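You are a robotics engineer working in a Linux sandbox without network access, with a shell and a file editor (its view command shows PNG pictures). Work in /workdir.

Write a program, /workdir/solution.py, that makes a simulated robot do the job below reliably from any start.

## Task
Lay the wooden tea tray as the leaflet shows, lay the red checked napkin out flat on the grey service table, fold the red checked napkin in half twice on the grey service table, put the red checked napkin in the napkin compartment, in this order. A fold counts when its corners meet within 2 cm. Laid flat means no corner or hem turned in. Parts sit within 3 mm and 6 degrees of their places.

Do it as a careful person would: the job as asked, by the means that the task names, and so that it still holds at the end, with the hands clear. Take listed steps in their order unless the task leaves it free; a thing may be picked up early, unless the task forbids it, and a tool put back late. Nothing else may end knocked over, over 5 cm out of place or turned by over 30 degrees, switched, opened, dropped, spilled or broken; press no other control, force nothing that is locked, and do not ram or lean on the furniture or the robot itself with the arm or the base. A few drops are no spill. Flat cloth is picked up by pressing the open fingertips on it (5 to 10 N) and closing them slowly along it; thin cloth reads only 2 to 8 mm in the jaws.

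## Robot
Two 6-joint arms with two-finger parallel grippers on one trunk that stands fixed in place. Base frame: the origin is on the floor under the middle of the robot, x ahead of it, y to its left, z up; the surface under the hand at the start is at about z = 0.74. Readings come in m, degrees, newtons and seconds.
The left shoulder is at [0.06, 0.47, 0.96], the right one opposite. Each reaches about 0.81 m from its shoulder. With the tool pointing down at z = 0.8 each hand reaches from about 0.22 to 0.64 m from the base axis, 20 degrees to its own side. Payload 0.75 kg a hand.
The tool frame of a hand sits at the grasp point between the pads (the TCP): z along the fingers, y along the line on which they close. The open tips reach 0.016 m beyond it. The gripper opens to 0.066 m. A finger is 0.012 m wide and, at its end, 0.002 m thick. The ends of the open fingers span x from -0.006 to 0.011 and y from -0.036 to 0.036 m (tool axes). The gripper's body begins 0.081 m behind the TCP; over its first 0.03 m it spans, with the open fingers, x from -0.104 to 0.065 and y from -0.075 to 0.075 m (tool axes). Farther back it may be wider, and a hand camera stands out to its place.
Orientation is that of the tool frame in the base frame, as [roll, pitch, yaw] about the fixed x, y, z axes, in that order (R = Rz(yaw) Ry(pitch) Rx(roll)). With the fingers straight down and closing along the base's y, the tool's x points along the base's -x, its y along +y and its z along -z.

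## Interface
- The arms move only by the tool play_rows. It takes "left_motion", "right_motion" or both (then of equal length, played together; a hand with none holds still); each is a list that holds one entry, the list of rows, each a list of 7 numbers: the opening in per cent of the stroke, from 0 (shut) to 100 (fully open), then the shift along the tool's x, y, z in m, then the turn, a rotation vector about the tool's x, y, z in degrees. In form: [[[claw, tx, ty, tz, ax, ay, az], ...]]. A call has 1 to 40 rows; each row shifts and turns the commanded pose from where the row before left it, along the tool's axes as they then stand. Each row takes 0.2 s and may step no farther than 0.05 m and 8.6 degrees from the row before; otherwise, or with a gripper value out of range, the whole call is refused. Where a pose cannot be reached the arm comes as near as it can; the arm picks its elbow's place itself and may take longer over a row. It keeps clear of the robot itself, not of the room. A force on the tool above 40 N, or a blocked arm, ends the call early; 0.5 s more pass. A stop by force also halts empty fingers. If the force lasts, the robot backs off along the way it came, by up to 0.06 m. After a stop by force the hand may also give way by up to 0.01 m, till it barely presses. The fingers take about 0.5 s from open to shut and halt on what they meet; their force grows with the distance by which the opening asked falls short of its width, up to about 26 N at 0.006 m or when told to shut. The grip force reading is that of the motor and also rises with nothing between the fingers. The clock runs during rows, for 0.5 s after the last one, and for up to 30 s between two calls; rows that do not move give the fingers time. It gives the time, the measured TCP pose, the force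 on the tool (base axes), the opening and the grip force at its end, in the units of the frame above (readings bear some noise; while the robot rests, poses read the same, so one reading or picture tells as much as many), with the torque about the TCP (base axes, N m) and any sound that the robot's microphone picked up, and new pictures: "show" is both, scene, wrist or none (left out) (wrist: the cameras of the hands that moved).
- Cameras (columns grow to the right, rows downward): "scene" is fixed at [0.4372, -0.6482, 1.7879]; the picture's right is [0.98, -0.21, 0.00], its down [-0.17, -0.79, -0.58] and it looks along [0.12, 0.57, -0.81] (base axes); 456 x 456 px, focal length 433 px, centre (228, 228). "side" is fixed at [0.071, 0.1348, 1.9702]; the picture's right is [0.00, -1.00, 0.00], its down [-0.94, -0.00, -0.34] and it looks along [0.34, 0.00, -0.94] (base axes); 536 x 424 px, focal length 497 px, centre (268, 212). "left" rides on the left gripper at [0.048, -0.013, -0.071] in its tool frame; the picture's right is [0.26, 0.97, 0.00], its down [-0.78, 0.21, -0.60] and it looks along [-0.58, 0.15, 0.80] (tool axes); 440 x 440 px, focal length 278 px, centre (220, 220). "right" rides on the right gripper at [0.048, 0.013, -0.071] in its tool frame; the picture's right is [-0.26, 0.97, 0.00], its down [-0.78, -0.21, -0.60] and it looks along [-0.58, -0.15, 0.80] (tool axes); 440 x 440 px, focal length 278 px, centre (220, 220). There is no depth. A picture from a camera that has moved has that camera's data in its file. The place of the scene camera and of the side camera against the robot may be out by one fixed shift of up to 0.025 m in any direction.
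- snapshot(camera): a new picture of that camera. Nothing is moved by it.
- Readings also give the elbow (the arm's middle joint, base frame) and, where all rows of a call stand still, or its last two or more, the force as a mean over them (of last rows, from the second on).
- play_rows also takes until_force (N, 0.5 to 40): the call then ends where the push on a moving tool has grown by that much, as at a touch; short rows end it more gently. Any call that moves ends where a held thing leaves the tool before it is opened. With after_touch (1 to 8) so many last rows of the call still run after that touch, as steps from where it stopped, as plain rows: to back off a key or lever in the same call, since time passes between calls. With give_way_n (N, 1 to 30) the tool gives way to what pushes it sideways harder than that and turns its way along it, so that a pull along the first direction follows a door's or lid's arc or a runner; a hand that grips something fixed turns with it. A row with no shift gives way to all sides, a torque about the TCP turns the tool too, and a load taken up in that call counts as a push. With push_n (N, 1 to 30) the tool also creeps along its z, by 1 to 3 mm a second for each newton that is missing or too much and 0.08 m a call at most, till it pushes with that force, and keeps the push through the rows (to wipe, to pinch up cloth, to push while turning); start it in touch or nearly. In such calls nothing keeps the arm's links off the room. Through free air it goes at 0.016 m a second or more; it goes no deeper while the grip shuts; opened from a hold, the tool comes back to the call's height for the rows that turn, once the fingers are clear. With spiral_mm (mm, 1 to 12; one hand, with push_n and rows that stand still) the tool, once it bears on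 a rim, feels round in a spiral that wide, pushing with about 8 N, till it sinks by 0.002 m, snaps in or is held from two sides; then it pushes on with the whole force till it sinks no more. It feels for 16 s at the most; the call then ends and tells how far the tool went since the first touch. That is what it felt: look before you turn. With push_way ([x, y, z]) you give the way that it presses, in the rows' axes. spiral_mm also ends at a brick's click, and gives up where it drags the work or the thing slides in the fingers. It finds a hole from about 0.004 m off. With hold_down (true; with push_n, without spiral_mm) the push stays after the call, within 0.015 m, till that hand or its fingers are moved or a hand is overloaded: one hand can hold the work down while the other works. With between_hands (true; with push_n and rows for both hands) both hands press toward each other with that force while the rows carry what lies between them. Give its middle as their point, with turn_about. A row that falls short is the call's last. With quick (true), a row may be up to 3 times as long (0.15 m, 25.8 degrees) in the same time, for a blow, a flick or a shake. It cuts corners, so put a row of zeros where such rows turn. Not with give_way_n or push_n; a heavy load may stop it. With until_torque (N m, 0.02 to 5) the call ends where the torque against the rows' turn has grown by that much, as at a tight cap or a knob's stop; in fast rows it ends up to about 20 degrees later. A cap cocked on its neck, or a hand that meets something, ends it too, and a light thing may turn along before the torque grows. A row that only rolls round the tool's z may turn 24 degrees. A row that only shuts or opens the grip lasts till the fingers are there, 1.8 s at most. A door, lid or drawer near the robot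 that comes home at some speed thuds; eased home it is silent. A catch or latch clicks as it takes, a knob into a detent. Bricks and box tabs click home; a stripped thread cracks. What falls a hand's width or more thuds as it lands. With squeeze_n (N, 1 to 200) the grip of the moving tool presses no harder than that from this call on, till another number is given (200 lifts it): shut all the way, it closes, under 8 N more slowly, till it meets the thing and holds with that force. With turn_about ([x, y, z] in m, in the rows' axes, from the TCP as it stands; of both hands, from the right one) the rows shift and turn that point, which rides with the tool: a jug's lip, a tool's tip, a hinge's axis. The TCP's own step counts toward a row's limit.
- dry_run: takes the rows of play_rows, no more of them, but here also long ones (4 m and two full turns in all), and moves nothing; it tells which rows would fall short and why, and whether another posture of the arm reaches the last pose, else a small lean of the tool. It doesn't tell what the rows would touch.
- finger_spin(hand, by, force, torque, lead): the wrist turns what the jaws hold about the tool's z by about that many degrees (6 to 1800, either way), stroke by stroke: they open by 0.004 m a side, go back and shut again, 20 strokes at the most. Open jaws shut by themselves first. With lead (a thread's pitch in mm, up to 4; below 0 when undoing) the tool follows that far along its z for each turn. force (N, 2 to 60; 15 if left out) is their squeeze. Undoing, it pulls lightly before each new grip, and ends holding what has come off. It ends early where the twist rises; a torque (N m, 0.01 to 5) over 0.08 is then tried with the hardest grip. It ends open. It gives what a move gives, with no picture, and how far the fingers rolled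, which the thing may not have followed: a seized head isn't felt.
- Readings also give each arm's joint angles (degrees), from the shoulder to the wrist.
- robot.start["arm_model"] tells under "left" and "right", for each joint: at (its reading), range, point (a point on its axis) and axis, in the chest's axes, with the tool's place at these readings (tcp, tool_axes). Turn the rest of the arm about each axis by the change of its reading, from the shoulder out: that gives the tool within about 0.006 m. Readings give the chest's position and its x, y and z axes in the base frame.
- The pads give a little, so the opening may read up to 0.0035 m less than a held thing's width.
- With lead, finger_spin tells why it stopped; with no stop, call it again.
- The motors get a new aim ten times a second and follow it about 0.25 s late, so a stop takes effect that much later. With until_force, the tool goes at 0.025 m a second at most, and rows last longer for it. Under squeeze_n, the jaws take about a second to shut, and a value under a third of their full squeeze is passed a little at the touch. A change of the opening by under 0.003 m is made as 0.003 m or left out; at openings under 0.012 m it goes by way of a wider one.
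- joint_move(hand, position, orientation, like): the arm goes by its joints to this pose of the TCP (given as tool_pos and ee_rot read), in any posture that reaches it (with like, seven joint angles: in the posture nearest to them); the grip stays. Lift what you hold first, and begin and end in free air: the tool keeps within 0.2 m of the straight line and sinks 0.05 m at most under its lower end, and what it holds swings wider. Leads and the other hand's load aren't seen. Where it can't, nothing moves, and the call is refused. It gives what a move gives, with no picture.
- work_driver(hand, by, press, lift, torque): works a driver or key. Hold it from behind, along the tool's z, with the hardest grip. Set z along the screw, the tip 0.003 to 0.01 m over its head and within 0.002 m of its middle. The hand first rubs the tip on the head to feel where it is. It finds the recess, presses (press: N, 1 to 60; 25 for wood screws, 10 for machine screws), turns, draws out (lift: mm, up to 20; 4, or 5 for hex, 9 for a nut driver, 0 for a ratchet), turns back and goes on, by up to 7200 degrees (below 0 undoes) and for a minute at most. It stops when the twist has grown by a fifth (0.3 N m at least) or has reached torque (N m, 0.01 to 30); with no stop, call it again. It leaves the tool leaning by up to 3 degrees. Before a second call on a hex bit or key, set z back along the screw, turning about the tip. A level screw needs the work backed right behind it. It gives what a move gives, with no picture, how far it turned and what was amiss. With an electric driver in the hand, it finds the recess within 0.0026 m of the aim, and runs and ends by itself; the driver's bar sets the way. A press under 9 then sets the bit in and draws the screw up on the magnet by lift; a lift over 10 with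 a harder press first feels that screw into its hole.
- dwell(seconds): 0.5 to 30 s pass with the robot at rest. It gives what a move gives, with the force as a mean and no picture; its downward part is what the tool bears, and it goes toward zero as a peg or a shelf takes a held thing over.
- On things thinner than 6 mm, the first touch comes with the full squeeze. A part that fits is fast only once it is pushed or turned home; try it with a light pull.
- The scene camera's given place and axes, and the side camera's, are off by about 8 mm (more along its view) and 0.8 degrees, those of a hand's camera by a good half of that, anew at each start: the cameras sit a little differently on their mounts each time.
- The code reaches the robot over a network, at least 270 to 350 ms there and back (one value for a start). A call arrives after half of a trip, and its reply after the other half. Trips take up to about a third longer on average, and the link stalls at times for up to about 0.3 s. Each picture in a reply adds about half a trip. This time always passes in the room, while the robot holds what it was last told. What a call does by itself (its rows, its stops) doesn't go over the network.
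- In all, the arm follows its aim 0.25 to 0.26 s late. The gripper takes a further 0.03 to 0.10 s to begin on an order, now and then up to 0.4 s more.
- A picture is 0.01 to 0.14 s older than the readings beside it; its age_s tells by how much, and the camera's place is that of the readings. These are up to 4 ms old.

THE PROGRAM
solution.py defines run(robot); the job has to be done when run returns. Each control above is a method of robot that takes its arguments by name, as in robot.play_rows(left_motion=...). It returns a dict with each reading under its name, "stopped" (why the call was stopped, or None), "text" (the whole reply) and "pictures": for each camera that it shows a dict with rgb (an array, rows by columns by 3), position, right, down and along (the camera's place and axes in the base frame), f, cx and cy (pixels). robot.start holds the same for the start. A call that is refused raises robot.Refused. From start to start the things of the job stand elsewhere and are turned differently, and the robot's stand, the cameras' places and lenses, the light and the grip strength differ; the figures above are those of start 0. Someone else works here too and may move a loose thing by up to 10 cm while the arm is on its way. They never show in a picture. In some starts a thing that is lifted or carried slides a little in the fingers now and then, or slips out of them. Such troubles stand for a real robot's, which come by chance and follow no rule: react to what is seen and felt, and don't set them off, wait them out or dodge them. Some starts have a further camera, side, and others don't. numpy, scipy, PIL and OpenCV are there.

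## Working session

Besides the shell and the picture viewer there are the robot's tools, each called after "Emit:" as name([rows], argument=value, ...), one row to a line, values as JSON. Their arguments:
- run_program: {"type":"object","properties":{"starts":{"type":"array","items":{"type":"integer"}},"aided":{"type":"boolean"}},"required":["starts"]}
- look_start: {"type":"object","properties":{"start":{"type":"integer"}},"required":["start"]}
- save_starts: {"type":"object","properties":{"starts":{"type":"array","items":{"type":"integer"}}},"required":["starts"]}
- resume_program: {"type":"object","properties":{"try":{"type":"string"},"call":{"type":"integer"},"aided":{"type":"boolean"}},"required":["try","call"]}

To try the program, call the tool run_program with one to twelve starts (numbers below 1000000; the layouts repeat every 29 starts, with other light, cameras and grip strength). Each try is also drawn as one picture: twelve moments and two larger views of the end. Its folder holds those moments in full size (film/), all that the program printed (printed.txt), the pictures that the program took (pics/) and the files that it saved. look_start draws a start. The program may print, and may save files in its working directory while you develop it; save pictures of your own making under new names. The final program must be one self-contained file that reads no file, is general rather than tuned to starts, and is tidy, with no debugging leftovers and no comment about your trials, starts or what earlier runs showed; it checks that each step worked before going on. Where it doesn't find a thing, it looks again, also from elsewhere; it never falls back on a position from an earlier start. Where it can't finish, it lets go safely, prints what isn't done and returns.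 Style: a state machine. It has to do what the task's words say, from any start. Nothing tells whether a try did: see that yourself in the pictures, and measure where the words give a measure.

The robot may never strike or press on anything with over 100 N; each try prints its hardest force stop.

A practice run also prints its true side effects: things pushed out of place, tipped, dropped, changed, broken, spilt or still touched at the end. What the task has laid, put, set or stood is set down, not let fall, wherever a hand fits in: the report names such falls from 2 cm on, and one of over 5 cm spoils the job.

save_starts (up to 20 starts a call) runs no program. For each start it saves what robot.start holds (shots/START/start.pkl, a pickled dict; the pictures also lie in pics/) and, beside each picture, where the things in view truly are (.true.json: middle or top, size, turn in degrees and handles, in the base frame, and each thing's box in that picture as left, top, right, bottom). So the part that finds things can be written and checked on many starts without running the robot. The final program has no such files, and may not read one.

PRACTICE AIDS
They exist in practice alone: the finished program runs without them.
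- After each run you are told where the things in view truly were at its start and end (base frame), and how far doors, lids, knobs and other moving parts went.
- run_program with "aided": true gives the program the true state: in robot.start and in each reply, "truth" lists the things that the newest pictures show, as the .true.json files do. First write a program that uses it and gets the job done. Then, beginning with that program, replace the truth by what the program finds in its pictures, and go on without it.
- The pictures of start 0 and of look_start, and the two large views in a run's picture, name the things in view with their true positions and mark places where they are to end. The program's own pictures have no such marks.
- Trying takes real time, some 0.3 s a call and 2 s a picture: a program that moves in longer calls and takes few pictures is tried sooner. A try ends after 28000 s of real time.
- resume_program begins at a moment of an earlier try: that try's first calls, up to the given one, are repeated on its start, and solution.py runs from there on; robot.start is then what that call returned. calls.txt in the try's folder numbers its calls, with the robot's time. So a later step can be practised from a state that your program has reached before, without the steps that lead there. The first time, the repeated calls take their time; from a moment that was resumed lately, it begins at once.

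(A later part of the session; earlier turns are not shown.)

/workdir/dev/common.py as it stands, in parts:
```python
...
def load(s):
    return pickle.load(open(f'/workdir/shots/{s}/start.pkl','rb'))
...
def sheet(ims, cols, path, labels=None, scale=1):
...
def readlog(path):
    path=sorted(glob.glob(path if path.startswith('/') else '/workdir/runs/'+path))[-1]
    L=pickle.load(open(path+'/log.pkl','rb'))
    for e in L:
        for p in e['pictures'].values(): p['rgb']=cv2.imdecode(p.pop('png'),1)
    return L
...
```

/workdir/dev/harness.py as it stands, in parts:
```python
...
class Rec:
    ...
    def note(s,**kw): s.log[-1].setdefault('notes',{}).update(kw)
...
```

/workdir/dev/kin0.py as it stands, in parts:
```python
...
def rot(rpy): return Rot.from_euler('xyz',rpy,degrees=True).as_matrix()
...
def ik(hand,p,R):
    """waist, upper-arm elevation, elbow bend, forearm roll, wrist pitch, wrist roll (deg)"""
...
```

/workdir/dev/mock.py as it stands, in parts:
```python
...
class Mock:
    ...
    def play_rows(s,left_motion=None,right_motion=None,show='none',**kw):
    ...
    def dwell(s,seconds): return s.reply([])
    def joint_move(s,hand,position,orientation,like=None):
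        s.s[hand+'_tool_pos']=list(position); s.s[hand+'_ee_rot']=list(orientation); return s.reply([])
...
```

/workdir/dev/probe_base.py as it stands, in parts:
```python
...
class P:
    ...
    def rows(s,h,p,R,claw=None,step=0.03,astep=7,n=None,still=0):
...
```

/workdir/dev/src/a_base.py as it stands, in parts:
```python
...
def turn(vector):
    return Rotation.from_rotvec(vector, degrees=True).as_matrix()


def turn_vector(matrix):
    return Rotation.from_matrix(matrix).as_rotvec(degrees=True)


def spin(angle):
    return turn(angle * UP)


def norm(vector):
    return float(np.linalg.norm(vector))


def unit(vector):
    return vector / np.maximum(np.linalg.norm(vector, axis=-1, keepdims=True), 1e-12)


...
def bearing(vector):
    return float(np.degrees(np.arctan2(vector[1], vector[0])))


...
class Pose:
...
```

```bash
cd /workdir/dev; cat common.py harness.py mock.py probe_base.py kin0.py lib.py; cat ../solution.py
```

```text
import pickle, json, glob, os, numpy as np, cv2
from PIL import Image, ImageDraw
def load(s):
    return pickle.load(open(f'/workdir/shots/{s}/start.pkl','rb'))
def truth(s):
    d={}
    for f in glob.glob(f'/workdir/shots/{s}/pics/*.true.json'):
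        for t in json.load(open(f))['things']: d[t['name']]=t
    return d
def sheet(ims, cols, path, labels=None, scale=1):
    ims=[np.asarray(i) for i in ims]
    ims=[np.dstack([i]*3) if i.ndim==2 else i for i in ims]
    if scale!=1: ims=[cv2.resize(i,None,fx=scale,fy=scale,interpolation=cv2.INTER_CUBIC if scale>1 else cv2.INTER_AREA) for i in ims]
    h=max(i.shape[0] for i in ims); w=max(i.shape[1] for i in ims)
    rows=(len(ims)+cols-1)//cols
    S=np.zeros((rows*h,cols*w,3),np.uint8)
    for k,i in enumerate(ims):
        r,c=divmod(k,cols); S[r*h:r*h+i.shape[0],c*w:c*w+i.shape[1]]=i
        if labels: cv2.putText(S,str(labels[k]),(c*w+4,r*h+16),0,0.55,(255,255,0),1,cv2.LINE_AA)
    Image.fromarray(S).save(path)
def proj(p,X):
    d=np.asarray(X,float)-p['position']; z=d@p['along']
    return np.stack([p['cx']+p['f']*(d@p['right'])/z,p['cy']+p['f']*(d@p['down'])/z],-1)
def back(p,uv,z):
    uv=np.asarray(uv,float)
    d=np.asarray(p['along'])+((uv[...,0:1]-p['cx'])*p['right']+(uv[...,1:2]-p['cy'])*p['down'])/p['f']
    return p['position']+d*((z-p['position'][2])/d[...,2:3])
def circ(c,r,z,n=64):
    a=np.linspace(0,2*np.pi,n,endpoint=False); return np.stack([c[0]+r*np.cos(a),c[1]+r*np.sin(a),np.full(n,z)],1)
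def crop(im,c,h,k,gain=1.0):
    M=np.array([[k,0,(h-c[0])*k],[0,k,(h-c[1])*k]],float)
    o=cv2.warpAffine(im,M,(int(2*h*k),int(2*h*k)),flags=cv2.INTER_CUBIC)
    return np.clip(o*gain,0,255).astype(np.uint8),(lambda uv:(np.asarray(uv)-c+h)*k)
def dots(im,uv,col=(255,255,0),r=1):
    for u in np.asarray(uv).reshape(-1,2):
        if np.all(np.abs(u)<1e4): cv2.circle(im,(int(round(u[0]*16)),int(round(u[1]*16))),r*16,col,-1,cv2.LINE_AA,4)
def ortho(p,x0,x1,y0,y1,z,res=0.001):
    """rows: x falling, columns: y falling (as the robot sees it)"""
    X,Y=np.meshgrid(np.arange(x1,x0,-res),np.arange(y1,y0,-res),indexing='ij')
    uv=proj(p,np.stack([X,Y,np.full_like(X,z)],-1)).astype(np.float32)
    return cv2.remap(p['rgb'],uv[...,0]-0.5,uv[...,1]-0.5,cv2.INTER_CUBIC)
def readlog(path):
    path=sorted(glob.glob(path if path.startswith('/') else '/workdir/runs/'+path))[-1]
    L=pickle.load(open(path+'/log.pkl','rb'))
    for e in L:
        for p in e['pictures'].values(): p['rgb']=cv2.imdecode(p.pop('png'),1)
    return L
np.set_printoptions(precision=4,suppress=True,linewidth=200)
from scipy.spatial.transform import Rotation as _Rot
def views(L,lib,h):
    """calibrated views of a log: [(entry, View, tool)]"""
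    Pose,View=lib['Pose'],lib['View']
    tool=lambda e:Pose(np.array(e[h+'_tool_pos']),_Rot.from_euler('xyz',e[h+'_ee_rot'],degrees=True).as_matrix())
    es=[e for e in L if h in e['pictures']]
    best=None
    for e in [e for e in es if e[h+'_grip_width']>.0655][:4]:
        m=tool(e).inverse()@View(e['pictures'][h]).camera; m.R=_Rot.from_matrix(m.R).as_matrix()
        r=lib['locate_camera'](e['pictures'][h],m,0.066)
        if best is None or r[1]>best[1]: best=r
    out=[]
    for e in es:
        v=View(e['pictures'][h],tool(e)@best[0]); lib['hide_fingers'](v,tool(e),e[h+'_grip_width']); out.append((e,v,tool(e)))
    return out
def truths(L):
    T={}
    for e in L:
        for t in e.get('truth',[]): T[t['name']]=t
        e['T']=dict(T)
    for e in L: e['T']={**T,**e['T']}
def draw(v,pts,k=1,gain=1.3,c=None,h=220,mask=False):
    im=v.rgb.copy()
    if mask: im[...,2]=np.where(v.clear<.5,np.maximum(im[...,2],90),im[...,2])
    im,T=crop(im,np.array([220,220]) if c is None else c,h,k,gain)
    for P,col in zip(pts,[(255,255,0),(0,255,255),(255,0,255),(0,255,0)]*5): dots(im,T(v.project(P)),col)
    return im
"""Development only: records every reply of the robot."""
import pickle, time, sys, traceback, numpy as np, cv2
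class Rec:
    def __init__(s,robot):
        s._r=robot; s.truth={}; s.fresh={}; s.start=robot.start; s.Refused=robot.Refused; s.log=[]; s.tag='start'; s.n=0; s.last=robot.start
        s._add('start',{},robot.start,0)
    def _add(s,name,kw,r,dt):
        e={k:v for k,v in r.items() if k!='pictures'}
        e['pictures']={c:dict({k:v for k,v in p.items() if k!='rgb'},png=cv2.imencode('.png',p['rgb'],[cv2.IMWRITE_PNG_COMPRESSION,1])[1]) for c,p in r.get('pictures',{}).items()}
        e.update(call=name,kw=kw,tag=s.tag,real=dt,n=s.n)
        if name=='snapshot':
            for k,v in s.last.items():
                if k not in e: e[k]=v
        else: s.last={k:v for k,v in r.items() if k not in('pictures','truth')}
        if 'truth' in r: s.truth={**s.truth,**{t['name']:t for t in r['truth']}}; s.fresh={t['name']:t for t in r['truth']}
        s.log.append(e)
    def note(s,**kw): s.log[-1].setdefault('notes',{}).update(kw)
    def __getattr__(s,name):
        f=getattr(s._r,name)
        def g(**kw):
            t=time.time(); r=f(**kw); s.n+=1; s._add(name,kw,r,time.time()-t); return r
        return g
    def save(s): pickle.dump(s.log,open('log.pkl','wb'))
def wrap(fn):
    def run(robot):
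        r=Rec(robot); out=sys.stdout; f=open('out.txt','w'); sys.stdout=f; t=time.time()
        try: fn(r)
        except Exception: traceback.print_exc(file=f); traceback.print_exc(file=out)
        finally:
            sys.stdout=out; f.close(); r.save()
            L=open('out.txt').read().strip().split('\n'); print(L[-1][:200],'| real %.0f'%(time.time()-t))
    return run
"""Smoke test: perfect arms, start pictures only."""
import sys, runpy, os, copy
from common import *
from scipy.spatial.transform import Rotation as Rot
class Refused(Exception): pass
class Mock:
    Refused=Refused
    def __init__(s,k):
        s.start=load(k); s.start['truth']=list(truth(k).values()); s.s=dict(s.start); s.n=0
        s.cam={h:None for h in('left','right')}
    def reply(s,cams):
        r={k:v for k,v in s.s.items() if k!='arm_model'}; r['pictures']={c:s.start['pictures'][c] for c in cams}; r['text']='time'; s.n+=1
        assert s.n<3000
        return r
    def play_rows(s,left_motion=None,right_motion=None,show='none',**kw):
        import json; json.dumps([left_motion,right_motion,kw]); moved=[]
        if left_motion and right_motion: assert len(left_motion[0])==len(right_motion[0])
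        for h,m in(('left',left_motion),('right',right_motion)):
            if not m: continue
            moved.append(h); assert 1<=len(m[0])<=40,len(m[0])
            p=np.array(s.s[h+'_tool_pos']); R=Rot.from_euler('xyz',s.s[h+'_ee_rot'],degrees=True)
            for r in m[0]:
                assert 0<=r[0]<=100 and np.linalg.norm(r[1:4])<=0.05 and np.linalg.norm(r[4:])<=8.6,r
                p=p+R.apply(r[1:4]); R=R*Rot.from_rotvec(r[4:],degrees=True)
            s.s[h+'_tool_pos']=list(p); s.s[h+'_ee_rot']=list(R.as_euler('xyz',degrees=True)); s.s[h+'_grip_width']=max(r[0]*0.00066,0.002)
        s.s['time']+=0.2*len(m[0] if m else left_motion[0])+0.8
        return s.reply({'none':[],'wrist':moved,'both':moved+['scene'],'scene':['scene']}[show])
    def snapshot(s,camera): return s.reply([camera])
    def dwell(s,seconds): return s.reply([])
    def joint_move(s,hand,position,orientation,like=None):
        s.s[hand+'_tool_pos']=list(position); s.s[hand+'_ee_rot']=list(orientation); return s.reply([])
os.makedirs('/tmp/mock',exist_ok=True); os.chdir('/tmp/mock')
m=Mock(int(sys.argv[1]) if len(sys.argv)>1 else 0); runpy.run_path('/workdir/solution.py')['run'](m); print('calls',m.n,'time',m.s['time'])
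import numpy as np, pickle, time, os
from scipy.spatial.transform import Rotation as Rot
def rot(rpy): return Rot.from_euler('xyz',rpy,degrees=True).as_matrix()
DOWN=rot([180,0,180])
def Rz(a): return Rot.from_euler('z',a,degrees=True).as_matrix()
def Ry(a): return Rot.from_euler('y',a,degrees=True).as_matrix()
def Rx(a): return Rot.from_euler('x',a,degrees=True).as_matrix()
class P:
    def __init__(s,robot):
        s.r=robot; s.last=robot.start; s.log=[('start',robot.start)]
        s.cmd={h:(np.array(s.last[h+'_tool_pos']),rot(s.last[h+'_ee_rot'])) for h in('left','right')}
        s.claw={'left':100,'right':100}
    def meas(s,h): return np.array(s.last[h+'_tool_pos']),rot(s.last[h+'_ee_rot'])
    def rows(s,h,p,R,claw=None,step=0.03,astep=7,n=None,still=0):
        p0,R0=s.cmd[h]; p=np.array(p,float)
        rv=Rot.from_matrix(R0.T@R).as_rotvec(degrees=True)
        n=n or max(1,int(np.ceil(max(np.linalg.norm(p-p0)/step,np.linalg.norm(rv)/astep))))
        c0=s.claw[h]; c1=c0 if claw is None else claw
        out=[];Rc=R0
        for i in range(n):
            out.append([c0+(c1-c0)*(i+1)/n,*(Rc.T@(p-p0)/n),*(rv/n)]); Rc=Rc@Rot.from_rotvec(rv/n,degrees=True).as_matrix()
        out+=[[c1,0,0,0,0,0,0]]*still
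        s.cmd[h]=(p,R); s.claw[h]=c1
        return [[float(v) for v in r] for r in out]
    def go(s,h,p,R,claw=None,tag='',step=0.03,n=None,still=0,**kw):
        t=time.time()
        rows=s.rows(h,p,R,claw,step=step,n=n,still=still)
        s.last=s.r.play_rows(**{h+'_motion':[rows]},**kw)
        s.rep(h,tag,len(rows),t)
    def rep(s,h,tag,n,t):
        s.log.append((tag,dict(s.last,cmd=dict(s.cmd),hand=h)))
        pm,Rm=s.meas(h); p,R=s.cmd[h]
        print(tag,h,'rows',n,'t',s.last['time'],'real %.1f'%(time.time()-t),'cmd',p.round(4),'err',((pm-p)*1000).round(1),Rot.from_matrix(Rm@R.T).as_rotvec(degrees=True).round(1),'F',s.last[h+'_wrist_force'],'w',s.last[h+'_grip_width'],s.last[h+'_finger_force'],s.last['stopped'],flush=True)
    def snap(s,cam,tag=''):
        r=s.r.snapshot(camera=cam); s.log.append((tag,dict(s.last,**r))); return r
    def save(s): pickle.dump(s.log,open('log.pkl','wb'))
def things(r): return {t['name']:t for t in r['truth']} if isinstance(r['truth'],list) else r['truth']
def go2(s,targets,tag='',claw=None,n=None,step=0.03,still=0,**kw):
    """targets: {hand:[(p,R),...]}"""
    t=time.time(); M={h:[] for h in targets}
    for k in range(len(next(iter(targets.values())))):
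        m=n
        if m is None:
            m=1
            for h in targets:
                p0,R0=s.cmd[h]; p,R=targets[h][k]
                m=max(m,int(np.ceil(max(np.linalg.norm(np.array(p)-p0)/step,np.linalg.norm(Rot.from_matrix(R0.T@R).as_rotvec(degrees=True))/7))))
        for h in targets: M[h]+=s.rows(h,*targets[h][k],claw,n=m)
    for h in targets: M[h]+=[[float(s.claw[h]),0,0,0,0,0,0]]*still
    s.last=s.r.play_rows(**{h+'_motion':[M[h]] for h in M},**kw)
    for h in targets: s.rep(h,tag,len(M[h]),t)
    extra=[l for l in s.last['text'].split('\n') if not l.startswith(('left_','right_','time','chest','left joints','right joints'))]
    if extra: print('   TEXT',extra)
    if 'truth' in s.last:
        T=things(s.last)
        if 'red checked napkin' in T: N=T['red checked napkin']; print('   nap',N['own_corners'],N['top_z'],N['lies_open'])
P.go2=go2
def sync(s,h):
    s.cmd[h]=s.meas(h)
P.sync=sync
import numpy as np
from scipy.spatial.transform import Rotation as Rot
def rot(rpy): return Rot.from_euler('xyz',rpy,degrees=True).as_matrix()
UP=np.hypot(0.3,0.06); FORE=0.3; HAND=0.2
def ik(hand,p,R):
    """waist, upper-arm elevation, elbow bend, forearm roll, wrist pitch, wrist roll (deg)"""
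    S=np.array([0.06,0.47 if hand=='left' else -0.47,0.96])
    w=p-HAND*R[:,2]-S; r=np.hypot(w[0],w[1]); d=np.linalg.norm(w)
    q1=np.arctan2(w[1],w[0])
    el=np.arctan2(w[2],r)+np.arccos(np.clip((UP**2+d*d-FORE**2)/(2*UP*d),-1,1))
    bend=np.pi-np.arccos(np.clip((UP**2+FORE**2-d*d)/(2*UP*FORE),-1,1))
    F=Rot.from_euler('ZY',[q1,bend-el]).as_matrix()
    T=F.T@R@np.array([[0,0,-1],[0,1,0],[1,0,0]]).T.T
    M=F.T@np.stack([R[:,2],R[:,1],R[:,0]*-1],1)
    a=Rot.from_matrix(M).as_euler('XYX',degrees=True)
    return np.r_[np.degrees([q1,el,bend]),a],d
import glob as _g
for _f in sorted(_g.glob('/workdir/dev/src/*.py')): exec(compile(open(_f).read(),_f,'exec'))
import sys; sys.path.insert(0,'/workdir/dev')
from probe_base import *
from harness import wrap
from kin0 import ik
SH={'left':np.array([0.06,0.47]),'right':np.array([0.06,-0.47])}
def pose(h,p,yawrel,lean):
    d=np.array(p[:2])-SH[h]; a=np.degrees(np.arctan2(d[1],d[0])); d/=np.linalg.norm(d)
    return Rot.from_rotvec(np.array([d[1],-d[0],0])*lean,degrees=True).as_matrix()@Rz(a+yawrel)@DOWN
def view(h,target,dist,yawrel,lean):
    for l in range(lean,60,3):
        R=pose(h,target,yawrel,l)
        p=np.array(target)+R@(-np.array([-0.50,0.15 if h=='left' else -0.15,0.85]))*dist
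        q,d=ik(h,p,R)
        if d<0.57 and q[4]<115 and q[1]>22: break
    return p,R
def main(robot):
    p=P(robot); T=robot.truth; rng=np.random.default_rng(int(robot.start['left_tool_pos'][0]*1e4))
    def go(L,R,tag,**kw):
        robot.tag=tag
        t={}
        if L is not None: t['left']=[L]
        if R is not None: t['right']=[R]
        p.go2(t,tag,step=0.04,**kw); robot.note(cmd=dict(p.cmd))
    up=lambda pr,z:(np.array([pr[0][0],pr[0][1],max(z,pr[0][2])]),pr[1])
    go(([0.33,0.40,1.08],Ry(15)@DOWN),([0.30,-0.33,1.05],Ry(12)@DOWN),'survey',show='both')
    robot.snapshot(camera='side') if 'side' in robot.start['pictures'] else 0
    tray=np.array(T['wooden tea tray']['centre']) if 'wooden tea tray' in T else np.array([0.488,-0.305,0.753])
    go(([0.42,0.33,1.05],DOWN),(tray+[-0.05,0,0.22],DOWN),'survey',show='wrist')
    go(([0.42,0.52,1.05],DOWN),(tray+[-0.02,0.02,0.15],Rz(25)@DOWN),'survey',show='wrist')
    names=['small steel teapot','tea infuser','teapot lid','clay cup']
    for k,n in enumerate(names):
        if n not in robot.truth: continue
        o=np.array(robot.truth[n]['centre']); o[2]=robot.truth[n]['foot_top_z'][1]
        for j,(dist,claw) in enumerate(((0.13,100),(0.055,100),(0.055,rng.choice([30,60])))):
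            yl=rng.uniform(-50,50) if j<2 else rng.uniform(-100,100)
            tgt=tray+[0.09+rng.uniform(-.02,.0),rng.uniform(-0.04,0.05),0]
            Lp=view('left',o,dist,yl,0)
            if j==0: go(up(p.cmd['left'],0.92),None,'up')
            go(up(Lp,0.86),view('right',tgt,rng.uniform(0.10,0.2),rng.uniform(-60,40),int(rng.uniform(0,15))),n,claw=claw,show='wrist')
    go(up(p.cmd['left'],0.92),None,'up')
    a=np.array([0.45,0.35,0.88]); b=tray+[0.09,-0.03,0.09]
    RL,RR=pose('left',a,0,0),pose('right',b,0,8)
    go((a+[0,0,0.04],RL),(b+[0,0,0.04],RR),'pre',claw=100); go((a,RL),(b,RR),'pre')
    for ax in range(3):
        for sg in(1,-1):
            for i in range(6):
                d=np.eye(3)[ax]*sg*0.002; a=a+d; b=b+d
                go((a,RL),(b,RR),'step')
run=wrap(main)
```

```bash
cd /workdir/dev; cat tray_ba.py; ls ../runs/004_start1 ../runs/006_start44 ../runs/004_start1/film | head -60; cat ../runs/004_start1/printed.txt | cut -c1-260 | head -70
```

```text
from common import *
from lib import *
def model(g,pose,cam):
    eye=pose.inverse()(cam)
    o=ring(g[2],g[6],-1,GREEN,g[0:2],60)+ring(g[5],g[6],-1,GREEN,g[3:5],40)
    for ax,half,other in((0,.176,.123),(1,.123,.176)):
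        for s in(1,-1):
            n=np.eye(3)[ax]*s; t=np.eye(3)[1-ax]; z=0 if eye@n>half else .026
            o=o+segment(n*half-t*other+z*UP,n*half+t*other+z*UP,n,-1,WARM,30)
    return o
g=np.array([.103,-.035,.044,.103,.075,.029,.007])
data=[]
for d in sorted(glob.glob('../runs/006_*')):
    L=readlog(os.path.abspath(d)); truths(L)
    for e,v,tool in views(L,globals(),'right')[1:]:
        P0=Pose(at_height(e['T']['wooden tea tray']['centre'],.74))
        f=fit_outline(v,lambda p:model(g,p,v.camera.p),P0,[.01]*3+[3]*3,[20,14,9,6,4,3],P0)
        data.append([d[-2:],e,v,tool,P0,f.pose])
for it,reach in enumerate([6,4,3,2,2]):
    H=np.eye(7)*1e3; b=np.zeros(7)
    for D in data:
        _,e,v,tool,P0,P=D
        f=fit_outline(v,lambda p:model(g,p,v.camera.p),P,[.02]*3+[5]*3,[reach,reach],P0); D[5]=P=f.pose; D[1]['f']=f
        E,N,S,V=nearest_edges(v,model(g,P,v.camera.p),P,reach)
        res=lambda g,x:np.sum((v.project(Pose(P.p+x[:3],turn(x[3:])@P.R)(model(g,P,v.camera.p).points))-E)*N,1)
        x=np.zeros(6); r=res(g,x); W=(S>.06)/(1+(r/(reach/3))**2)**2
        Jg=np.stack([(res(g+d,x)-r)/1e-5 for d in np.eye(7)*1e-5],1); Jx=np.stack([(res(g,x+d)-r)/1e-5 for d in np.eye(6)*1e-5],1)
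        A=np.linalg.inv((Jx.T*W)@Jx+np.diag(1/np.array([.02]*3+[5]*3)**2)); B=(Jx.T*W)@Jg; c=(Jx.T*W)@r
        H+=(Jg.T*W)@Jg-B.T@A@B; b+=(Jg.T*W)@r-B.T@A@c
    g=g-np.linalg.solve(H,b); print((g*1000).round(2))
np.set_printoptions(precision=1)
for s,e,v,tool,P0,P in data:
    true=P0@P.inverse()@tool
    if s in('40','41','53'): print(s,'sup %.2f'%e['f'].support,'dp',(true.p-tool.p)*1000,'dR',turn_vector(true.R@tool.R.T),'q',e['right_joint angles'])
    e['err']=np.r_[(true.p-tool.p)*1000,turn_vector(true.R@tool.R.T)]
for s in sorted({d[0] for d in data}):
    X=np.array([d[1]['err'] for d in data if d[0]==s]); print(s,np.median(X,0),X.std(0))
sheet([draw(D[2],[D[5](model(g,D[5],D[2].camera.p).points)],mask=True) for D in data[:36:3]],4,'../view/a.png')
../runs/004_start1:
calls.txt
film
film.png
log.pkl
pics
printed.txt
solution.py

../runs/004_start1/film:
00_0s.png
01_4s.png
02_13s.png
03_15s.png
04_24s.png
05_26s.png
06_26s.png
07_30s.png
08_34s.png
09_37s.png
10_40s.png
11_41s.png

../runs/006_start44:
calls.txt
film
film.png
log.pkl
out.txt
pics
printed.txt
solution.py
above left rows 15 t 3.7 real 6.4 cmd [0.263  0.1373 0.79  ] err [4.5 0.4 3.2] [-0.4 -0.5  0.2] F [0.3, -0.6, 1.2] w 0.04 0.0 None
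above right rows 15 t 3.7 real 6.4 cmd [ 0.272  -0.1257  0.79  ] err [0.4 2.9 6. ] [ 0.8 -0.4 -0.2] F [-0.4, 0.6, 1.4] w 0.04 0.1 None
   nap [[0.242, 0.167, 0.741], [0.253, -0.156, 0.741], [0.576, -0.151, 0.741], [0.564, 0.172, 0.741]] 0.742 1.0
touch left rows 10 t 7.1 real 7.2 cmd [0.263  0.1373 0.74  ] err [ 4.4  1.  17.9] [ 0.1 -0.6  0.4] F [-0.8, 0.7, 1.1] w 0.0399 0.1 stopped in row 10 (left hand): the force on the tool changed by as much as was asked; the commanded pose now lies on the row's li
   TEXT ["stopped in row 10 (left hand): the force on the tool changed by as much as was asked; the commanded pose now lies on the row's line, as far along as the tool got"]
   nap [[0.241, 0.168, 0.74], [0.253, -0.156, 0.741], [0.576, -0.151, 0.741], [0.565, 0.172, 0.741]] 0.741 1.0
press left rows 3 t 8.7 real 5.1 cmd [0.2674 0.1383 0.7579] err [ 0.9 -1.7 -0.1] [-0.5 -0.2 -0. ] F [-3.4, 4.4, 16.3] w 0.0405 1.3 None
   nap [[0.242, 0.166, 0.74], [0.253, -0.156, 0.741], [0.576, -0.151, 0.741], [0.564, 0.172, 0.741]] 0.741 1.0
pinch left rows 12 t 13.4 real 18.5 cmd [0.2674 0.1383 0.7579] err [ 1.1 -2.2 -0.5] [-0.4 -0.2 -0.6] F [-0.8, 1.5, 7.6] w 0.0 26.0 None
   nap [[0.245, 0.145, 0.74], [0.253, -0.155, 0.741], [0.576, -0.151, 0.741], [0.561, 0.173, 0.741]] 0.754 1.0
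lift left rows 3 t 15.1 real 6.6 cmd [0.263  0.1373 0.775 ] err [ -1.5   4.4 -11.3] [1.1 0.5 0.1] F [1.4, -2.7, -2.5] w 0.0 26.0 None
   nap [[0.243, 0.159, 0.741], [0.253, -0.156, 0.741], [0.576, -0.151, 0.741], [0.562, 0.173, 0.741]] 0.748 1.0
touch right rows 10 t 18.4 real 7.0 cmd [ 0.272  -0.1257  0.74  ] err [ 1.7  5.8 19.3] [ 1.5 -0.7 -0.1] F [-0.4, 0.0, 2.2] w 0.04 0.3 stopped in row 10 (right hand): the force on the tool changed by as much as was asked; the commanded pose now lies on the row'
   TEXT ["stopped in row 10 (right hand): the force on the tool changed by as much as was asked; the commanded pose now lies on the row's line, as far along as the tool got"]
   nap [[0.243, 0.159, 0.741], [0.254, -0.155, 0.741], [0.576, -0.151, 0.741], [0.562, 0.173, 0.741]] 0.747 1.0
press right rows 3 t 20.1 real 5.8 cmd [ 0.2737 -0.1199  0.7593] err [ 0.2  0.4 -0.1] [ 0.  -0.1  0.1] F [-2.6, -3.3, 11.7] w 0.0389 0.0 None
   nap [[0.243, 0.159, 0.741], [0.255, -0.155, 0.741], [0.576, -0.151, 0.741], [0.562, 0.173, 0.741]] 0.747 1.0
pinch right rows 12 t 24.5 real 16.0 cmd [ 0.2737 -0.1199  0.7593] err [0.3 0.6 0. ] [0. 0. 0.] F [-0.4, -1.3, 2.6] w 0.0036 0.3 stopped in row 9 (right hand): the held thing left the tool; the commanded pose is now the measured one
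   TEXT ['stopped in row 9 (right hand): the held thing left the tool; the commanded pose is now the measured one']
   nap [[0.23, 0.147, 0.741], [0.255, -0.144, 0.741], [0.57, -0.156, 0.741], [0.55, 0.167, 0.741]] 0.754 1.0
lift right rows 3 t 26.1 real 7.0 cmd [ 0.272  -0.1257  0.775 ] err [-0.8 -0.2 -7.2] [-0.4  0.2 -0.1] F [1.8, 1.0, -3.1] w 0.0015 32.7 None
   nap [[0.223, 0.139, 0.741], [0.249, -0.146, 0.742], [0.566, -0.159, 0.741], [0.542, 0.164, 0.741]] 0.755 0.99
arc left rows 11 t 30.2 real 13.8 cmd [0.404  0.1395 0.882 ] err [ -4.6   5.6 -13.5] [0.9 0.9 0.4] F [-1.7, 2.5, 0.7] w 0.0 26.1 None
arc right rows 11 t 30.2 real 13.8 cmd [ 0.4135 -0.1235  0.882 ] err [-4.2 -1.   0. ] [ 0.5  0.3 -0.2] F [-2.9, -3.6, -0.5] w 0.0015 32.8 None
   nap [[0.235, 0.041, 0.741], [0.392, -0.132, 0.847], [0.576, -0.158, 0.741], [0.523, 0.161, 0.741]] 0.867 0.75
arc left rows 11 t 34.3 real 12.8 cmd [0.545  0.1417 0.772 ] err [ -1.9   4.1 -10.1] [0.6 0.6 0.3] F [1.5, -1.0, 1.5] w 0.0 25.2 None
arc right rows 11 t 34.3 real 12.8 cmd [ 0.555  -0.1213  0.772 ] err [-2.7  3.2  0.4] [0.2 0.9 0.1] F [-2.6, -2.5, 1.0] w 0.0015 32.9 None
   nap [[0.299, -0.011, 0.741], [0.54, -0.138, 0.743], [0.579, -0.159, 0.741], [0.523, 0.159, 0.741]] 0.774 0.58
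open left rows 4 t 37.5 real 8.9 cmd [0.545  0.1417 0.772 ] err [ -3.5   1.9 -12. ] [ 0.7  0.6 -0.1] F [-1.0, 0.3, 2.8] w 0.0328 0.0 None
open right rows 4 t 37.5 real 8.9 cmd [ 0.555  -0.1213  0.772 ] err [-0.9  2.9  0.2] [0.4 0.6 0.1] F [-1.3, -0.9, 0.5] w 0.0332 0.0 None
   nap [[0.3, -0.012, 0.741], [0.545, -0.143, 0.748], [0.579, -0.159, 0.741], [0.523, 0.159, 0.741]] 0.773 0.59
up left rows 5 t 39.9 real 8.6 cmd [0.485  0.1408 0.9   ] err [ -1.7   2.5 -23.7] [1.5 1.2 0.1] F [3.5, -4.0, -1.5] w 0.0329 0.1 None
up right rows 5 t 39.9 real 8.6 cmd [ 0.495  -0.1223  0.9   ] err [  2.1  -0.4 -11.7] [-0.5  0.8  0.1] F [3.3, 4.1, -0.8] w 0.0332 0.1 None
   nap [[0.3, -0.012, 0.741], [0.545, -0.145, 0.746], [0.579, -0.159, 0.741], [0.522, 0.159, 0.741]] 0.773 0.59
```

View /workdir/start0/pics/000_side.png

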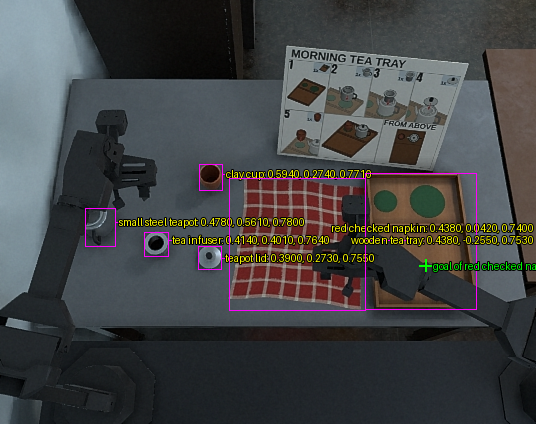

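```bash
cd /workdir/dev; cat > /tmp/v.py <<'E'
import sys; sys.path.insert(0,'/workdir/dev')
from common import *
for s in (3,21):
    L=pickle.load(open(f'/workdir/runs/004_start{s}/log.pkl','rb'))
    print([(t,list(e.get('pictures',{}))) for t,e in L])
E
python3 /tmp/v.py; ls ../runs/004_start3/pics | grep png | tr '\n' ' '; grep -E "pinch|nap" ../runs/004_start3/printed.txt | cut -c1-200 | tail -14
```

```text
[('start', ['scene', 'right', 'left', 'side']), ('above', ['scene', 'right', 'left']), ('above', ['scene', 'right', 'left']), ('touch', ['left']), ('press', []), ('pinch', ['left']), ('lift', ['scene', 'left']), ('touch', ['right']), ('press', []), ('pinch', ['right']), ('lift', ['scene', 'right']), ('', ['side']), ('arc', ['scene', 'right', 'left']), ('arc', ['scene', 'right', 'left']), ('', ['side']), ('arc', ['scene', 'right', 'left']), ('arc', ['scene', 'right', 'left']), ('', ['side']), ('open', ['scene', 'right', 'left']), ('open', ['scene', 'right', 'left']), ('up', ['scene', 'right', 'left']), ('up', ['scene', 'right', 'left']), ('', ['side'])]
[('start', ['scene', 'right', 'left', 'side']), ('above', ['scene', 'right', 'left']), ('above', ['scene', 'right', 'left']), ('touch', ['left']), ('press', []), ('pinch', ['left']), ('lift', ['scene', 'left']), ('touch', ['right']), ('press', []), ('pinch', ['right']), ('lift', ['scene', 'right']), ('', ['side']), ('arc', ['scene', 'right', 'left']), ('arc', ['scene', 'right', 'left']), ('', ['side']), ('arc', ['scene', 'right', 'left']), ('arc', ['scene', 'right', 'left']), ('', ['side']), ('open', ['scene', 'right', 'left']), ('open', ['scene', 'right', 'left']), ('up', ['scene', 'right', 'left']), ('up', ['scene', 'right', 'left']), ('', ['side'])]
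000_left.png 000_right.png 000_scene.png 000_side.png 001_left.png 001_right.png 001_scene.png 002_left.png 004_left.png 006_left.png 006_scene.png 007_right.png 009_right.png 011_right.png 011_scene.png 012_side.png 013_left.png 013_right.png 013_scene.png 014_side.png 015_left.png 015_right.png 015_scene.png 016_side.png 017_left.png 017_right.png 017_scene.png 018_left.png 018_right.png 018_scene.png 019_side.png    nap [[0.299, 0.192, 0.74], [0.29, -0.127, 0.741], [0.613, -0.142, 0.741], [0.621, 0.181, 0.741]] 0.741 1.0
   nap [[0.3, 0.193, 0.74], [0.29, -0.127, 0.741], [0.613, -0.142, 0.741], [0.621, 0.181, 0.741]] 0.742 1.0
pinch left rows 12 t 13.1 real 19.5 cmd [0.322  0.1622 0.7566] err [ 2.  -2.2 -0.1] [-0.5 -0.4 -0.2] F [-1.3, 1.8, 9.3] w 0.0018 32.9 None
   nap [[0.301, 0.175, 0.74], [0.28, -0.106, 0.741], [0.602, -0.138, 0.741], [0.621, 0.185, 0.741]] 0.754 1.0
   nap [[0.292, 0.181, 0.741], [0.275, -0.101, 0.741], [0.596, -0.13, 0.741], [0.613, 0.193, 0.741]] 0.761 0.99
   nap [[0.292, 0.182, 0.741], [0.275, -0.1, 0.741], [0.596, -0.129, 0.741], [0.612, 0.194, 0.741]] 0.761 1.0
   nap [[0.292, 0.181, 0.741], [0.275, -0.1, 0.741], [0.596, -0.129, 0.741], [0.612, 0.194, 0.741]] 0.761 1.0
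pinch right rows 12 t 23.4 real 14.0 cmd [ 0.317  -0.0943  0.7569] err [ 0.1  3.4 -0.4] [ 0.8 -0.2  0.2] F [0.6, 1.4, 10.1] w 0.0 25.7 None
   nap [[0.29, 0.18, 0.741], [0.276, -0.105, 0.741], [0.596, -0.129, 0.741], [0.61, 0.194, 0.741]] 0.761 0.99
   nap [[0.291, 0.18, 0.741], [0.273, -0.102, 0.741], [0.595, -0.129, 0.741], [0.61, 0.194, 0.741]] 0.761 0.99
   nap [[0.437, 0.168, 0.834], [0.311, 0.011, 0.741], [0.586, -0.129, 0.741], [0.614, 0.193, 0.741]] 0.867 0.7
   nap [[0.583, 0.169, 0.741], [0.379, 0.06, 0.741], [0.587, -0.129, 0.741], [0.618, 0.191, 0.741]] 0.766 0.54
   nap [[0.584, 0.185, 0.743], [0.379, 0.061, 0.741], [0.586, -0.128, 0.741], [0.619, 0.191, 0.741]] 0.764 0.54
   nap [[0.582, 0.188, 0.745], [0.379, 0.06, 0.741], [0.585, -0.129, 0.741], [0.617, 0.192, 0.741]] 0.763 0.55
```

```bash
cd /workdir/dev; cat > /tmp/v.py <<'E'
import sys; sys.path.insert(0,'/workdir/dev')
from common import *
d='/workdir/runs/004_start3/pics/'
n=['001_left','006_left','013_left','015_left','017_left','018_left']
sheet([np.clip(np.array(Image.open(d+k+'.png').convert('RGB'))*1.3,0,255).astype(np.uint8) for k in n],3,'/workdir/view/a.png',n)
E
python3 /tmp/v.py
```

```text
(no output)
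```

View /workdir/view/a.png

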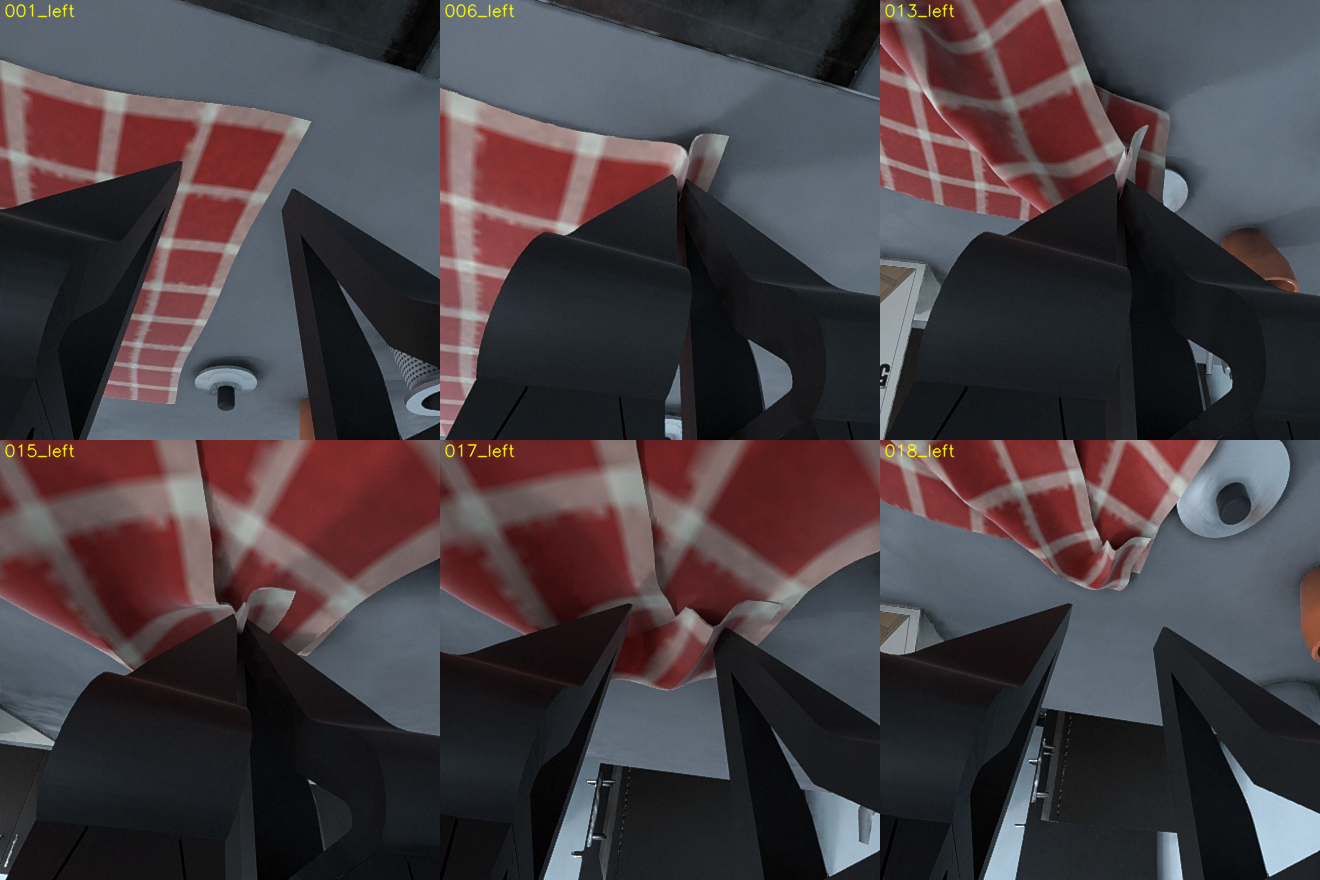

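```bash
cd /workdir/dev; cat > err_model.py <<'E'
import io,contextlib
with contextlib.redirect_stdout(io.StringIO()): exec(open('tray_ba.py').read().split("sheet([")[0])
np.set_printoptions(precision=2)
def axes(q,am):
    R=np.eye(3); t=np.zeros(3); A=[]; O=[]
    for j,J in enumerate(am['joints']):
        a=R@np.array(J['axis']); o=R@np.array(J['point'])+t; A.append(a); O.append(o)
        r=turn(a*(q[j]-J['at'])); R=r@R; t=r@(t-o)+o
    return np.array(A),np.array(O),R@np.array(am['tcp'])+t
out=[]
for s in sorted({d[0] for d in data}):
    L0=readlog('006_start'+s)[0]; am=L0['arm_model']['right']
    if s=='40': print(am)
    out.append((s,am,[(d[1]['right_joint angles'],d[1]['err'],d[3].p,d[3].R,d[1]['f'].support,d[1]['f'].seen) for d in data if d[0]==s]))
pickle.dump(out,open('/tmp/err.pkl','wb'))
E
python3 err_model.py
```

```text
{'at': [56.64, 38.87, 0.0, 44.29, 0.2, 97.87, 56.31], 'range': [[-175.0, 175.0], [-104.0, 70.0], [0.0, 0.0], [2.0, 178.0], [-175.0, 175.0], [-105.0, 126.0], [-175.0, 175.0]], 'point': [[0.06, -0.47, -0.0481], [0.06, -0.47, 0.0], [0.06, -0.47, 0.0], [0.189, -0.274, 0.1962], [0.2982, -0.1082, 0.22], [0.3528, -0.0252, 0.2319], [0.3515, -0.0266, 0.1272]], 'axis': [[0.0, 0.0, 1.0], [-0.8352, 0.5499, 0.0], [0.0, 0.0, 0.0], [-0.8352, 0.5499, 0.0], [0.546, 0.8293, 0.1191], [-0.8354, 0.5496, 0.0035], [-0.0128, -0.0131, -0.9998]], 'slides': [False, False, False, False, False, False, False], 'tcp': [0.3504, -0.0279, 0.0322], 'tool_axes': [[-0.9999, -0.0052, 0.0121], [-0.0054, 0.9999, -0.013], [-0.012, -0.0131, -0.9998]]}
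```

```bash
cd /workdir/dev; cat > err2.py <<'E'
from common import *
from lib import *
np.set_printoptions(precision=2)
def axes(q,am):
    R=np.eye(3); t=np.zeros(3); A=[]; O=[]
    for j in (0,1,3,4,5,6):
        a=R@np.array(am['axis'][j]); o=R@np.array(am['point'][j])+t; A.append(a); O.append(o)
        r=turn(a*(q[j]-am['at'][j])); R=r@R; t=r@(t-o)+o
    return np.array(A),np.array(O),R@np.array(am['tcp'])+t
for s,am,D in pickle.load(open('/tmp/err.pkl','rb')):
    D=[d for d in D if d[4]>.9]
    W=np.concatenate([d[1][3:] for d in D]); P=np.concatenate([d[1][:3] for d in D])
    AX=[axes(d[0],am) for d in D]
    J=np.concatenate([a[0].T for a in AX]); Jp=np.concatenate([np.cross(a[0],a[2]-a[1]).T for a in AX])*17.45
    def fit(A,b,lam=1e-2):
        x=np.linalg.solve(A.T@A+lam*np.eye(A.shape[1]),A.T@b); return x,(A@x-b).reshape(-1,3).std(0)
    I=np.tile(np.eye(3),(len(D),1)); T=np.concatenate([d[3] for d in D])
    print(s,len(D),'base',fit(I,W)[1],'tool',fit(T,W)[1],'both',fit(np.c_[I,T],W)[1],'joints',*fit(J,W),'j+tool',*fit(np.c_[J,T[:,:2]],W))
    x,_=fit(np.r_[np.c_[J,T[:,:2],0*I,0*I]/.2,np.c_[Jp,0*T[:,:2],I,T]/1.],np.r_[W/.2,P/1.],1e-2)
    print('    pos: raw',P.reshape(-1,3).mean(0),P.reshape(-1,3).std(0),'const+tool',*fit(np.c_[I,T],P),'joint fit',x, (np.c_[Jp,0*T[:,:2],I,T]@x-P).reshape(-1,3).std(0),(np.c_[J,T[:,:2],0*I,0*I]@x-W).reshape(-1,3).std(0))
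E
python3 err2.py
```

```text
40 14 base [0.33 0.51 0.44] tool [0.57 1.84 0.64] both [0.17 0.31 0.39] joints [ 0.62  0.84  0.84 -4.85 -0.18  1.74] [0.12 0.11 0.06] j+tool [ 0.55  0.65  0.65 -4.91  0.13  1.71 -0.04  0.1 ] [0.11 0.11 0.07]
    pos: raw [ 3.72 -1.14 -0.44] [0.79 1.67 0.34] const+tool [ 3.23 -1.75  1.26 -0.51  0.51  1.76] [0.74 1.65 0.38] joint fit [ 1.14  0.44 -0.7  -4.96  1.65  2.33 -0.02  0.13  1.7   5.58  2.54 -0.32 -0.4   2.97] [0.18 0.26 0.34] [0.12 0.1  0.07]
41 15 base [0.39 0.53 0.68] tool [0.82 1.58 1.01] both [0.15 0.34 0.57] joints [ 0.96  0.37  0.37 -4.33  0.67  1.18] [0.09 0.17 0.07] j+tool [ 0.91  0.21  0.21 -4.37  0.94  1.16 -0.03  0.07] [0.08 0.17 0.08]
    pos: raw [ 2.8  -0.38 -0.49] [0.93 2.61 0.41] const+tool [ 1.65 -1.26  2.46 -1.13  0.48  3.13] [1.   2.46 0.51] joint fit [ 1.16  0.07 -0.52 -4.41  1.77  1.44 -0.02  0.11  2.93  4.11 -0.07 -0.18 -0.06  1.66] [0.25 0.3  0.28] [0.09 0.17 0.07]
44 15 base [0.17 0.25 0.31] tool [0.73 0.59 0.45] both [0.11 0.2  0.26] joints [ 0.94 -0.01 -0.01 -2.27 -0.53 -0.61] [0.1  0.13 0.12] j+tool [ 0.77 -0.26 -0.26 -2.39 -0.08 -0.71 -0.11  0.1 ] [0.08 0.12 0.13]
    pos: raw [ 1.09  2.42 -0.32] [0.36 0.78 0.74] const+tool [ 0.88  2.67  0.13 -0.13 -0.34  0.45] [0.34 0.78 0.73] joint fit [ 0.56  0.12  0.38 -2.34 -1.1  -0.95 -0.09  0.08 -2.1   4.53  6.56 -0.24 -0.92  4.42] [0.32 0.37 0.38] [0.08 0.13 0.13]
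47 15 base [0.18 0.15 0.2 ] tool [0.31 0.72 0.29] both [0.05 0.12 0.17] joints [ 0.46  0.35  0.35 -1.79 -0.28  0.5 ] [0.15 0.09 0.09] j+tool [ 0.04 -0.01 -0.01 -1.82  0.25  0.11  0.01  0.27] [0.04 0.09 0.09]
    pos: raw [ 0.74  0.55 -0.38] [0.33 0.66 0.35] const+tool [ 0.6   0.69  1.11 -0.02 -0.26  1.5 ] [0.36 0.62 0.35] joint fit [ 0.27  0.02 -0.22 -1.83  0.42  0.34  0.01  0.25 -1.04  3.94 -0.14 -0.27 -0.48  0.96] [0.44 0.22 0.33] [0.06 0.09 0.09]
49 15 base [0.17 0.3  0.14] tool [0.51 0.63 0.16] both [0.08 0.18 0.14] joints [-0.02  0.72  0.72 -0.61 -0.05  1.18] [0.12 0.19 0.11] j+tool [-0.26  0.5   0.5  -0.76  0.4   1.04 -0.17 -0.  ] [0.11 0.16 0.12]
    pos: raw [ 1.1  -1.67 -0.06] [0.88 1.06 0.56] const+tool [-0.15 -2.6  -0.35 -1.77  0.37 -0.17] [0.74 0.75 0.57] joint fit [-0.25 -0.    0.49 -0.77  0.9   1.06 -0.18  0.01  4.31  4.45  4.82 -0.37 -0.58  2.34] [0.72 0.41 0.63] [0.11 0.16 0.12]
53 15 base [0.16 0.16 0.1 ] tool [0.26 0.15 0.08] both [0.13 0.12 0.09] joints [ 0.81  0.12  0.12  0.08 -0.74  0.81] [0.13 0.16 0.1 ] j+tool [ 0.47 -0.05 -0.05 -0.15 -0.42  0.61 -0.26  0.03] [0.12 0.11 0.06]
    pos: raw [0.47 1.47 0.35] [0.21 0.39 0.58] const+tool [ 0.45  1.47  1.64  0.11 -0.03  1.29] [0.17 0.36 0.58] joint fit [ 0.18  0.08  0.22 -0.14 -0.82  0.31 -0.27  0.02 -0.62  0.01  4.79 -0.    0.01  3.18] [0.18 0.39 0.4 ] [0.12 0.12 0.07]
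55 15 base [0.21 0.18 0.16] tool [0.41 0.23 0.2 ] both [0.09 0.19 0.16] joints [-0.08  0.39  0.39  0.76  0.04 -1.31] [0.13 0.22 0.07] j+tool [-0.28  0.05  0.05  0.64  0.61 -1.43 -0.11  0.15] [0.09 0.21 0.08]
    pos: raw [-0.11 -1.49  0.09] [1.42 0.72 0.34] const+tool [-1.49 -1.35 10.37 -0.55 -0.74 10.4 ] [0.69 0.76 0.36] joint fit [-0.73 -0.45  0.02  0.65  1.12 -1.89 -0.13  0.19  0.64  3.92  4.37 -0.16 -1.03  7.46] [0.44 0.35 0.38] [0.08 0.22 0.08]
61 15 base [0.19 0.37 0.15] tool [0.78 0.84 0.29] both [0.08 0.18 0.11] joints [ 0.37  1.08  1.08 -1.14  0.08 -1.87] [0.15 0.2  0.08] j+tool [ 0.34  0.53  0.53 -1.42  0.97 -1.73 -0.28  0.23] [0.06 0.14 0.11]
    pos: raw [ 0.69 -2.06 -0.33] [0.84 1.35 0.47] const+tool [-1.99 -3.03  5.61 -2.45 -0.26  6.22] [0.55 0.65 0.74] joint fit [ 0.06 -0.28 -0.07 -1.43  2.35 -1.99 -0.31  0.27  5.24  4.58  1.99 -0.21 -1.08  4.  ] [0.41 0.23 0.36] [0.06 0.15 0.11]
```

```bash
cd /workdir/dev; cat > src/d_arms.py <<'E'


# ---------------------------------------------------------------- the arms

UPPER_ARM, FOREARM, HAND_LENGTH = 0.3059, 0.3, 0.2
SHOULDERS = {"left": np.array([0.06, 0.47, 0.96]), "right": np.array([0.06, -0.47, 0.96])}
DOWN = np.diag([-1.0, 1.0, -1.0])
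TOOL_IN_WRIST = np.array([[0.0, 0.0, 1.0], [0.0, 1.0, 0.0], [-1.0, 0.0, 0.0]])


def joints_of(hand, pose):
    """Waist, upper arm elevation, elbow bend, forearm roll, wrist pitch and wrist roll for a tool pose."""
    wrist = pose.p - HAND_LENGTH * pose.R[:, 2] - SHOULDERS[hand]
    span = min(norm(wrist), UPPER_ARM + FOREARM - 1e-4)
    elevation = np.degrees(np.arcsin(unit(wrist)[2])
                           + np.arccos((UPPER_ARM ** 2 + span ** 2 - FOREARM ** 2) / (2 * UPPER_ARM * span)))
    bend = np.degrees(np.arccos((span ** 2 - UPPER_ARM ** 2 - FOREARM ** 2) / (2 * UPPER_ARM * FOREARM)))
    forearm = spin(bearing(wrist)) @ turn([0, bend - elevation, 0])
    wrist_angles = Rotation.from_matrix(forearm.T @ pose.R @ TOOL_IN_WRIST.T).as_euler("XYX", degrees=True)
    return np.r_[bearing(wrist), elevation, bend, wrist_angles]


def pose_of(hand, joints):
    waist, elevation, bend = joints[:3]
    upper = spin(waist) @ turn([0, -elevation, 0])
    forearm = upper @ turn([0, bend, 0])
    R = forearm @ Rotation.from_euler("XYX", joints[3:], degrees=True).as_matrix() @ TOOL_IN_WRIST
    return Pose(SHOULDERS[hand] + UPPER_ARM * upper[:, 0] + FOREARM * forearm[:, 0] + HAND_LENGTH * R[:, 2], R)
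E
cat > ../solution.py <<'E'
import sys; sys.path.insert(0,'/workdir/dev')
from harness import wrap as hwrap
from lib import *
def main(robot):
    rng=np.random.default_rng(int(robot.start['left_tool_pos'][0]*1e4))
    cmd={}
    for h,y in(('left',1),('right',-1)):
        cmd[h]=Pose(np.array([0.38,0.33*y,0.98]),DOWN)
        r=robot.joint_move(hand=h,position=list(cmd[h].p),orientation=[180,0,180]); print(r['text'][:0],r[h+'_tool_pos'],r[h+'_ee_rot'],r['time'])
    robot.note(cmd=dict(cmd))
    def go(T,still=1):
        n=max(1,*[int(np.ceil(max(norm(T[h].p-cmd[h].p)/.035,norm(turn_vector(cmd[h].R.T@T[h].R))/6))) for h in T])
        M={}
        for h in T:
            rv=turn_vector(cmd[h].R.T@T[h].R)/n; R=cmd[h].R; rows=[]
            for i in range(n): rows.append([100.,*map(float,R.T@(T[h].p-cmd[h].p)/n),*map(float,rv)]); R=R@turn(rv)
            M[h+'_motion']=[rows+[[100,0,0,0,0,0,0]]*still]; cmd[h]=T[h]
        r=robot.play_rows(**M); robot.note(cmd=dict(cmd))
        if r['stopped']: print('STOP',r['stopped'])
    for k in range(14):
        q={}
        for h,y in(('left',1),('right',-1)):
            while 1:
                p=np.array([rng.uniform(.25,.55),y*rng.uniform(.16,.45),rng.uniform(.90,1.0)]); a=bearing(p-SHOULDERS[h])
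                P=Pose(p,spin(a)@turn([rng.uniform(-10,10),-rng.uniform(-5,30),0])@spin(rng.uniform(-60,60))@DOWN); j=joints_of(h,P)
                if j[2]>35 and 30<j[4]<112 and j[1]>15 and j[2]<125: break
            q[h]=j
        robot.tag='big'; go({h:pose_of(h,q[h]) for h in q})
        for i in range(4):
            robot.tag='small'
            for h in q: q[h]=q[h]+rng.choice([-1,1],6)*rng.uniform(.3,2.5,6)*[1,1,1,1.3,1,1]
            go({h:pose_of(h,q[h]) for h in q},still=int(rng.integers(0,3)))
        if k%4==0: robot.tag='dwell'; robot.dwell(seconds=1.0); robot.note(cmd=dict(cmd))
    print('done')
run=hwrap(main)
E
cat > /tmp/t.py <<'E'
import sys; sys.path.insert(0,'/workdir/dev')
from lib import *
from kin0 import ik,rot
P=Pose(np.array([.427,.4025,1.0739]),rot([179.9,-.9,170]))
q=joints_of('left',P); print(q,ik('left',P.p,P.R)); Q=pose_of('left',q); print(Q.p-P.p,turn_vector(Q.R@P.R.T))
E
python3 /tmp/t.py; python3 mock.py 3
```

```text
[-1.04712085e+01  7.54543435e+01  7.20566636e+01  9.28564738e-02
  9.42984661e+01 -4.64191173e-01] (array([-1.04712085e+01,  7.54568396e+01,  7.20674246e+01,  9.28554680e-02,
        9.42902013e+01, -4.64204605e-01]), np.float64(0.4900195204166316))
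[0. 0. 0.] [ 1.88041222e-16 -1.65978515e-18  1.25931838e-15]
done | real 0
calls 76 time 111.80000000000008
```

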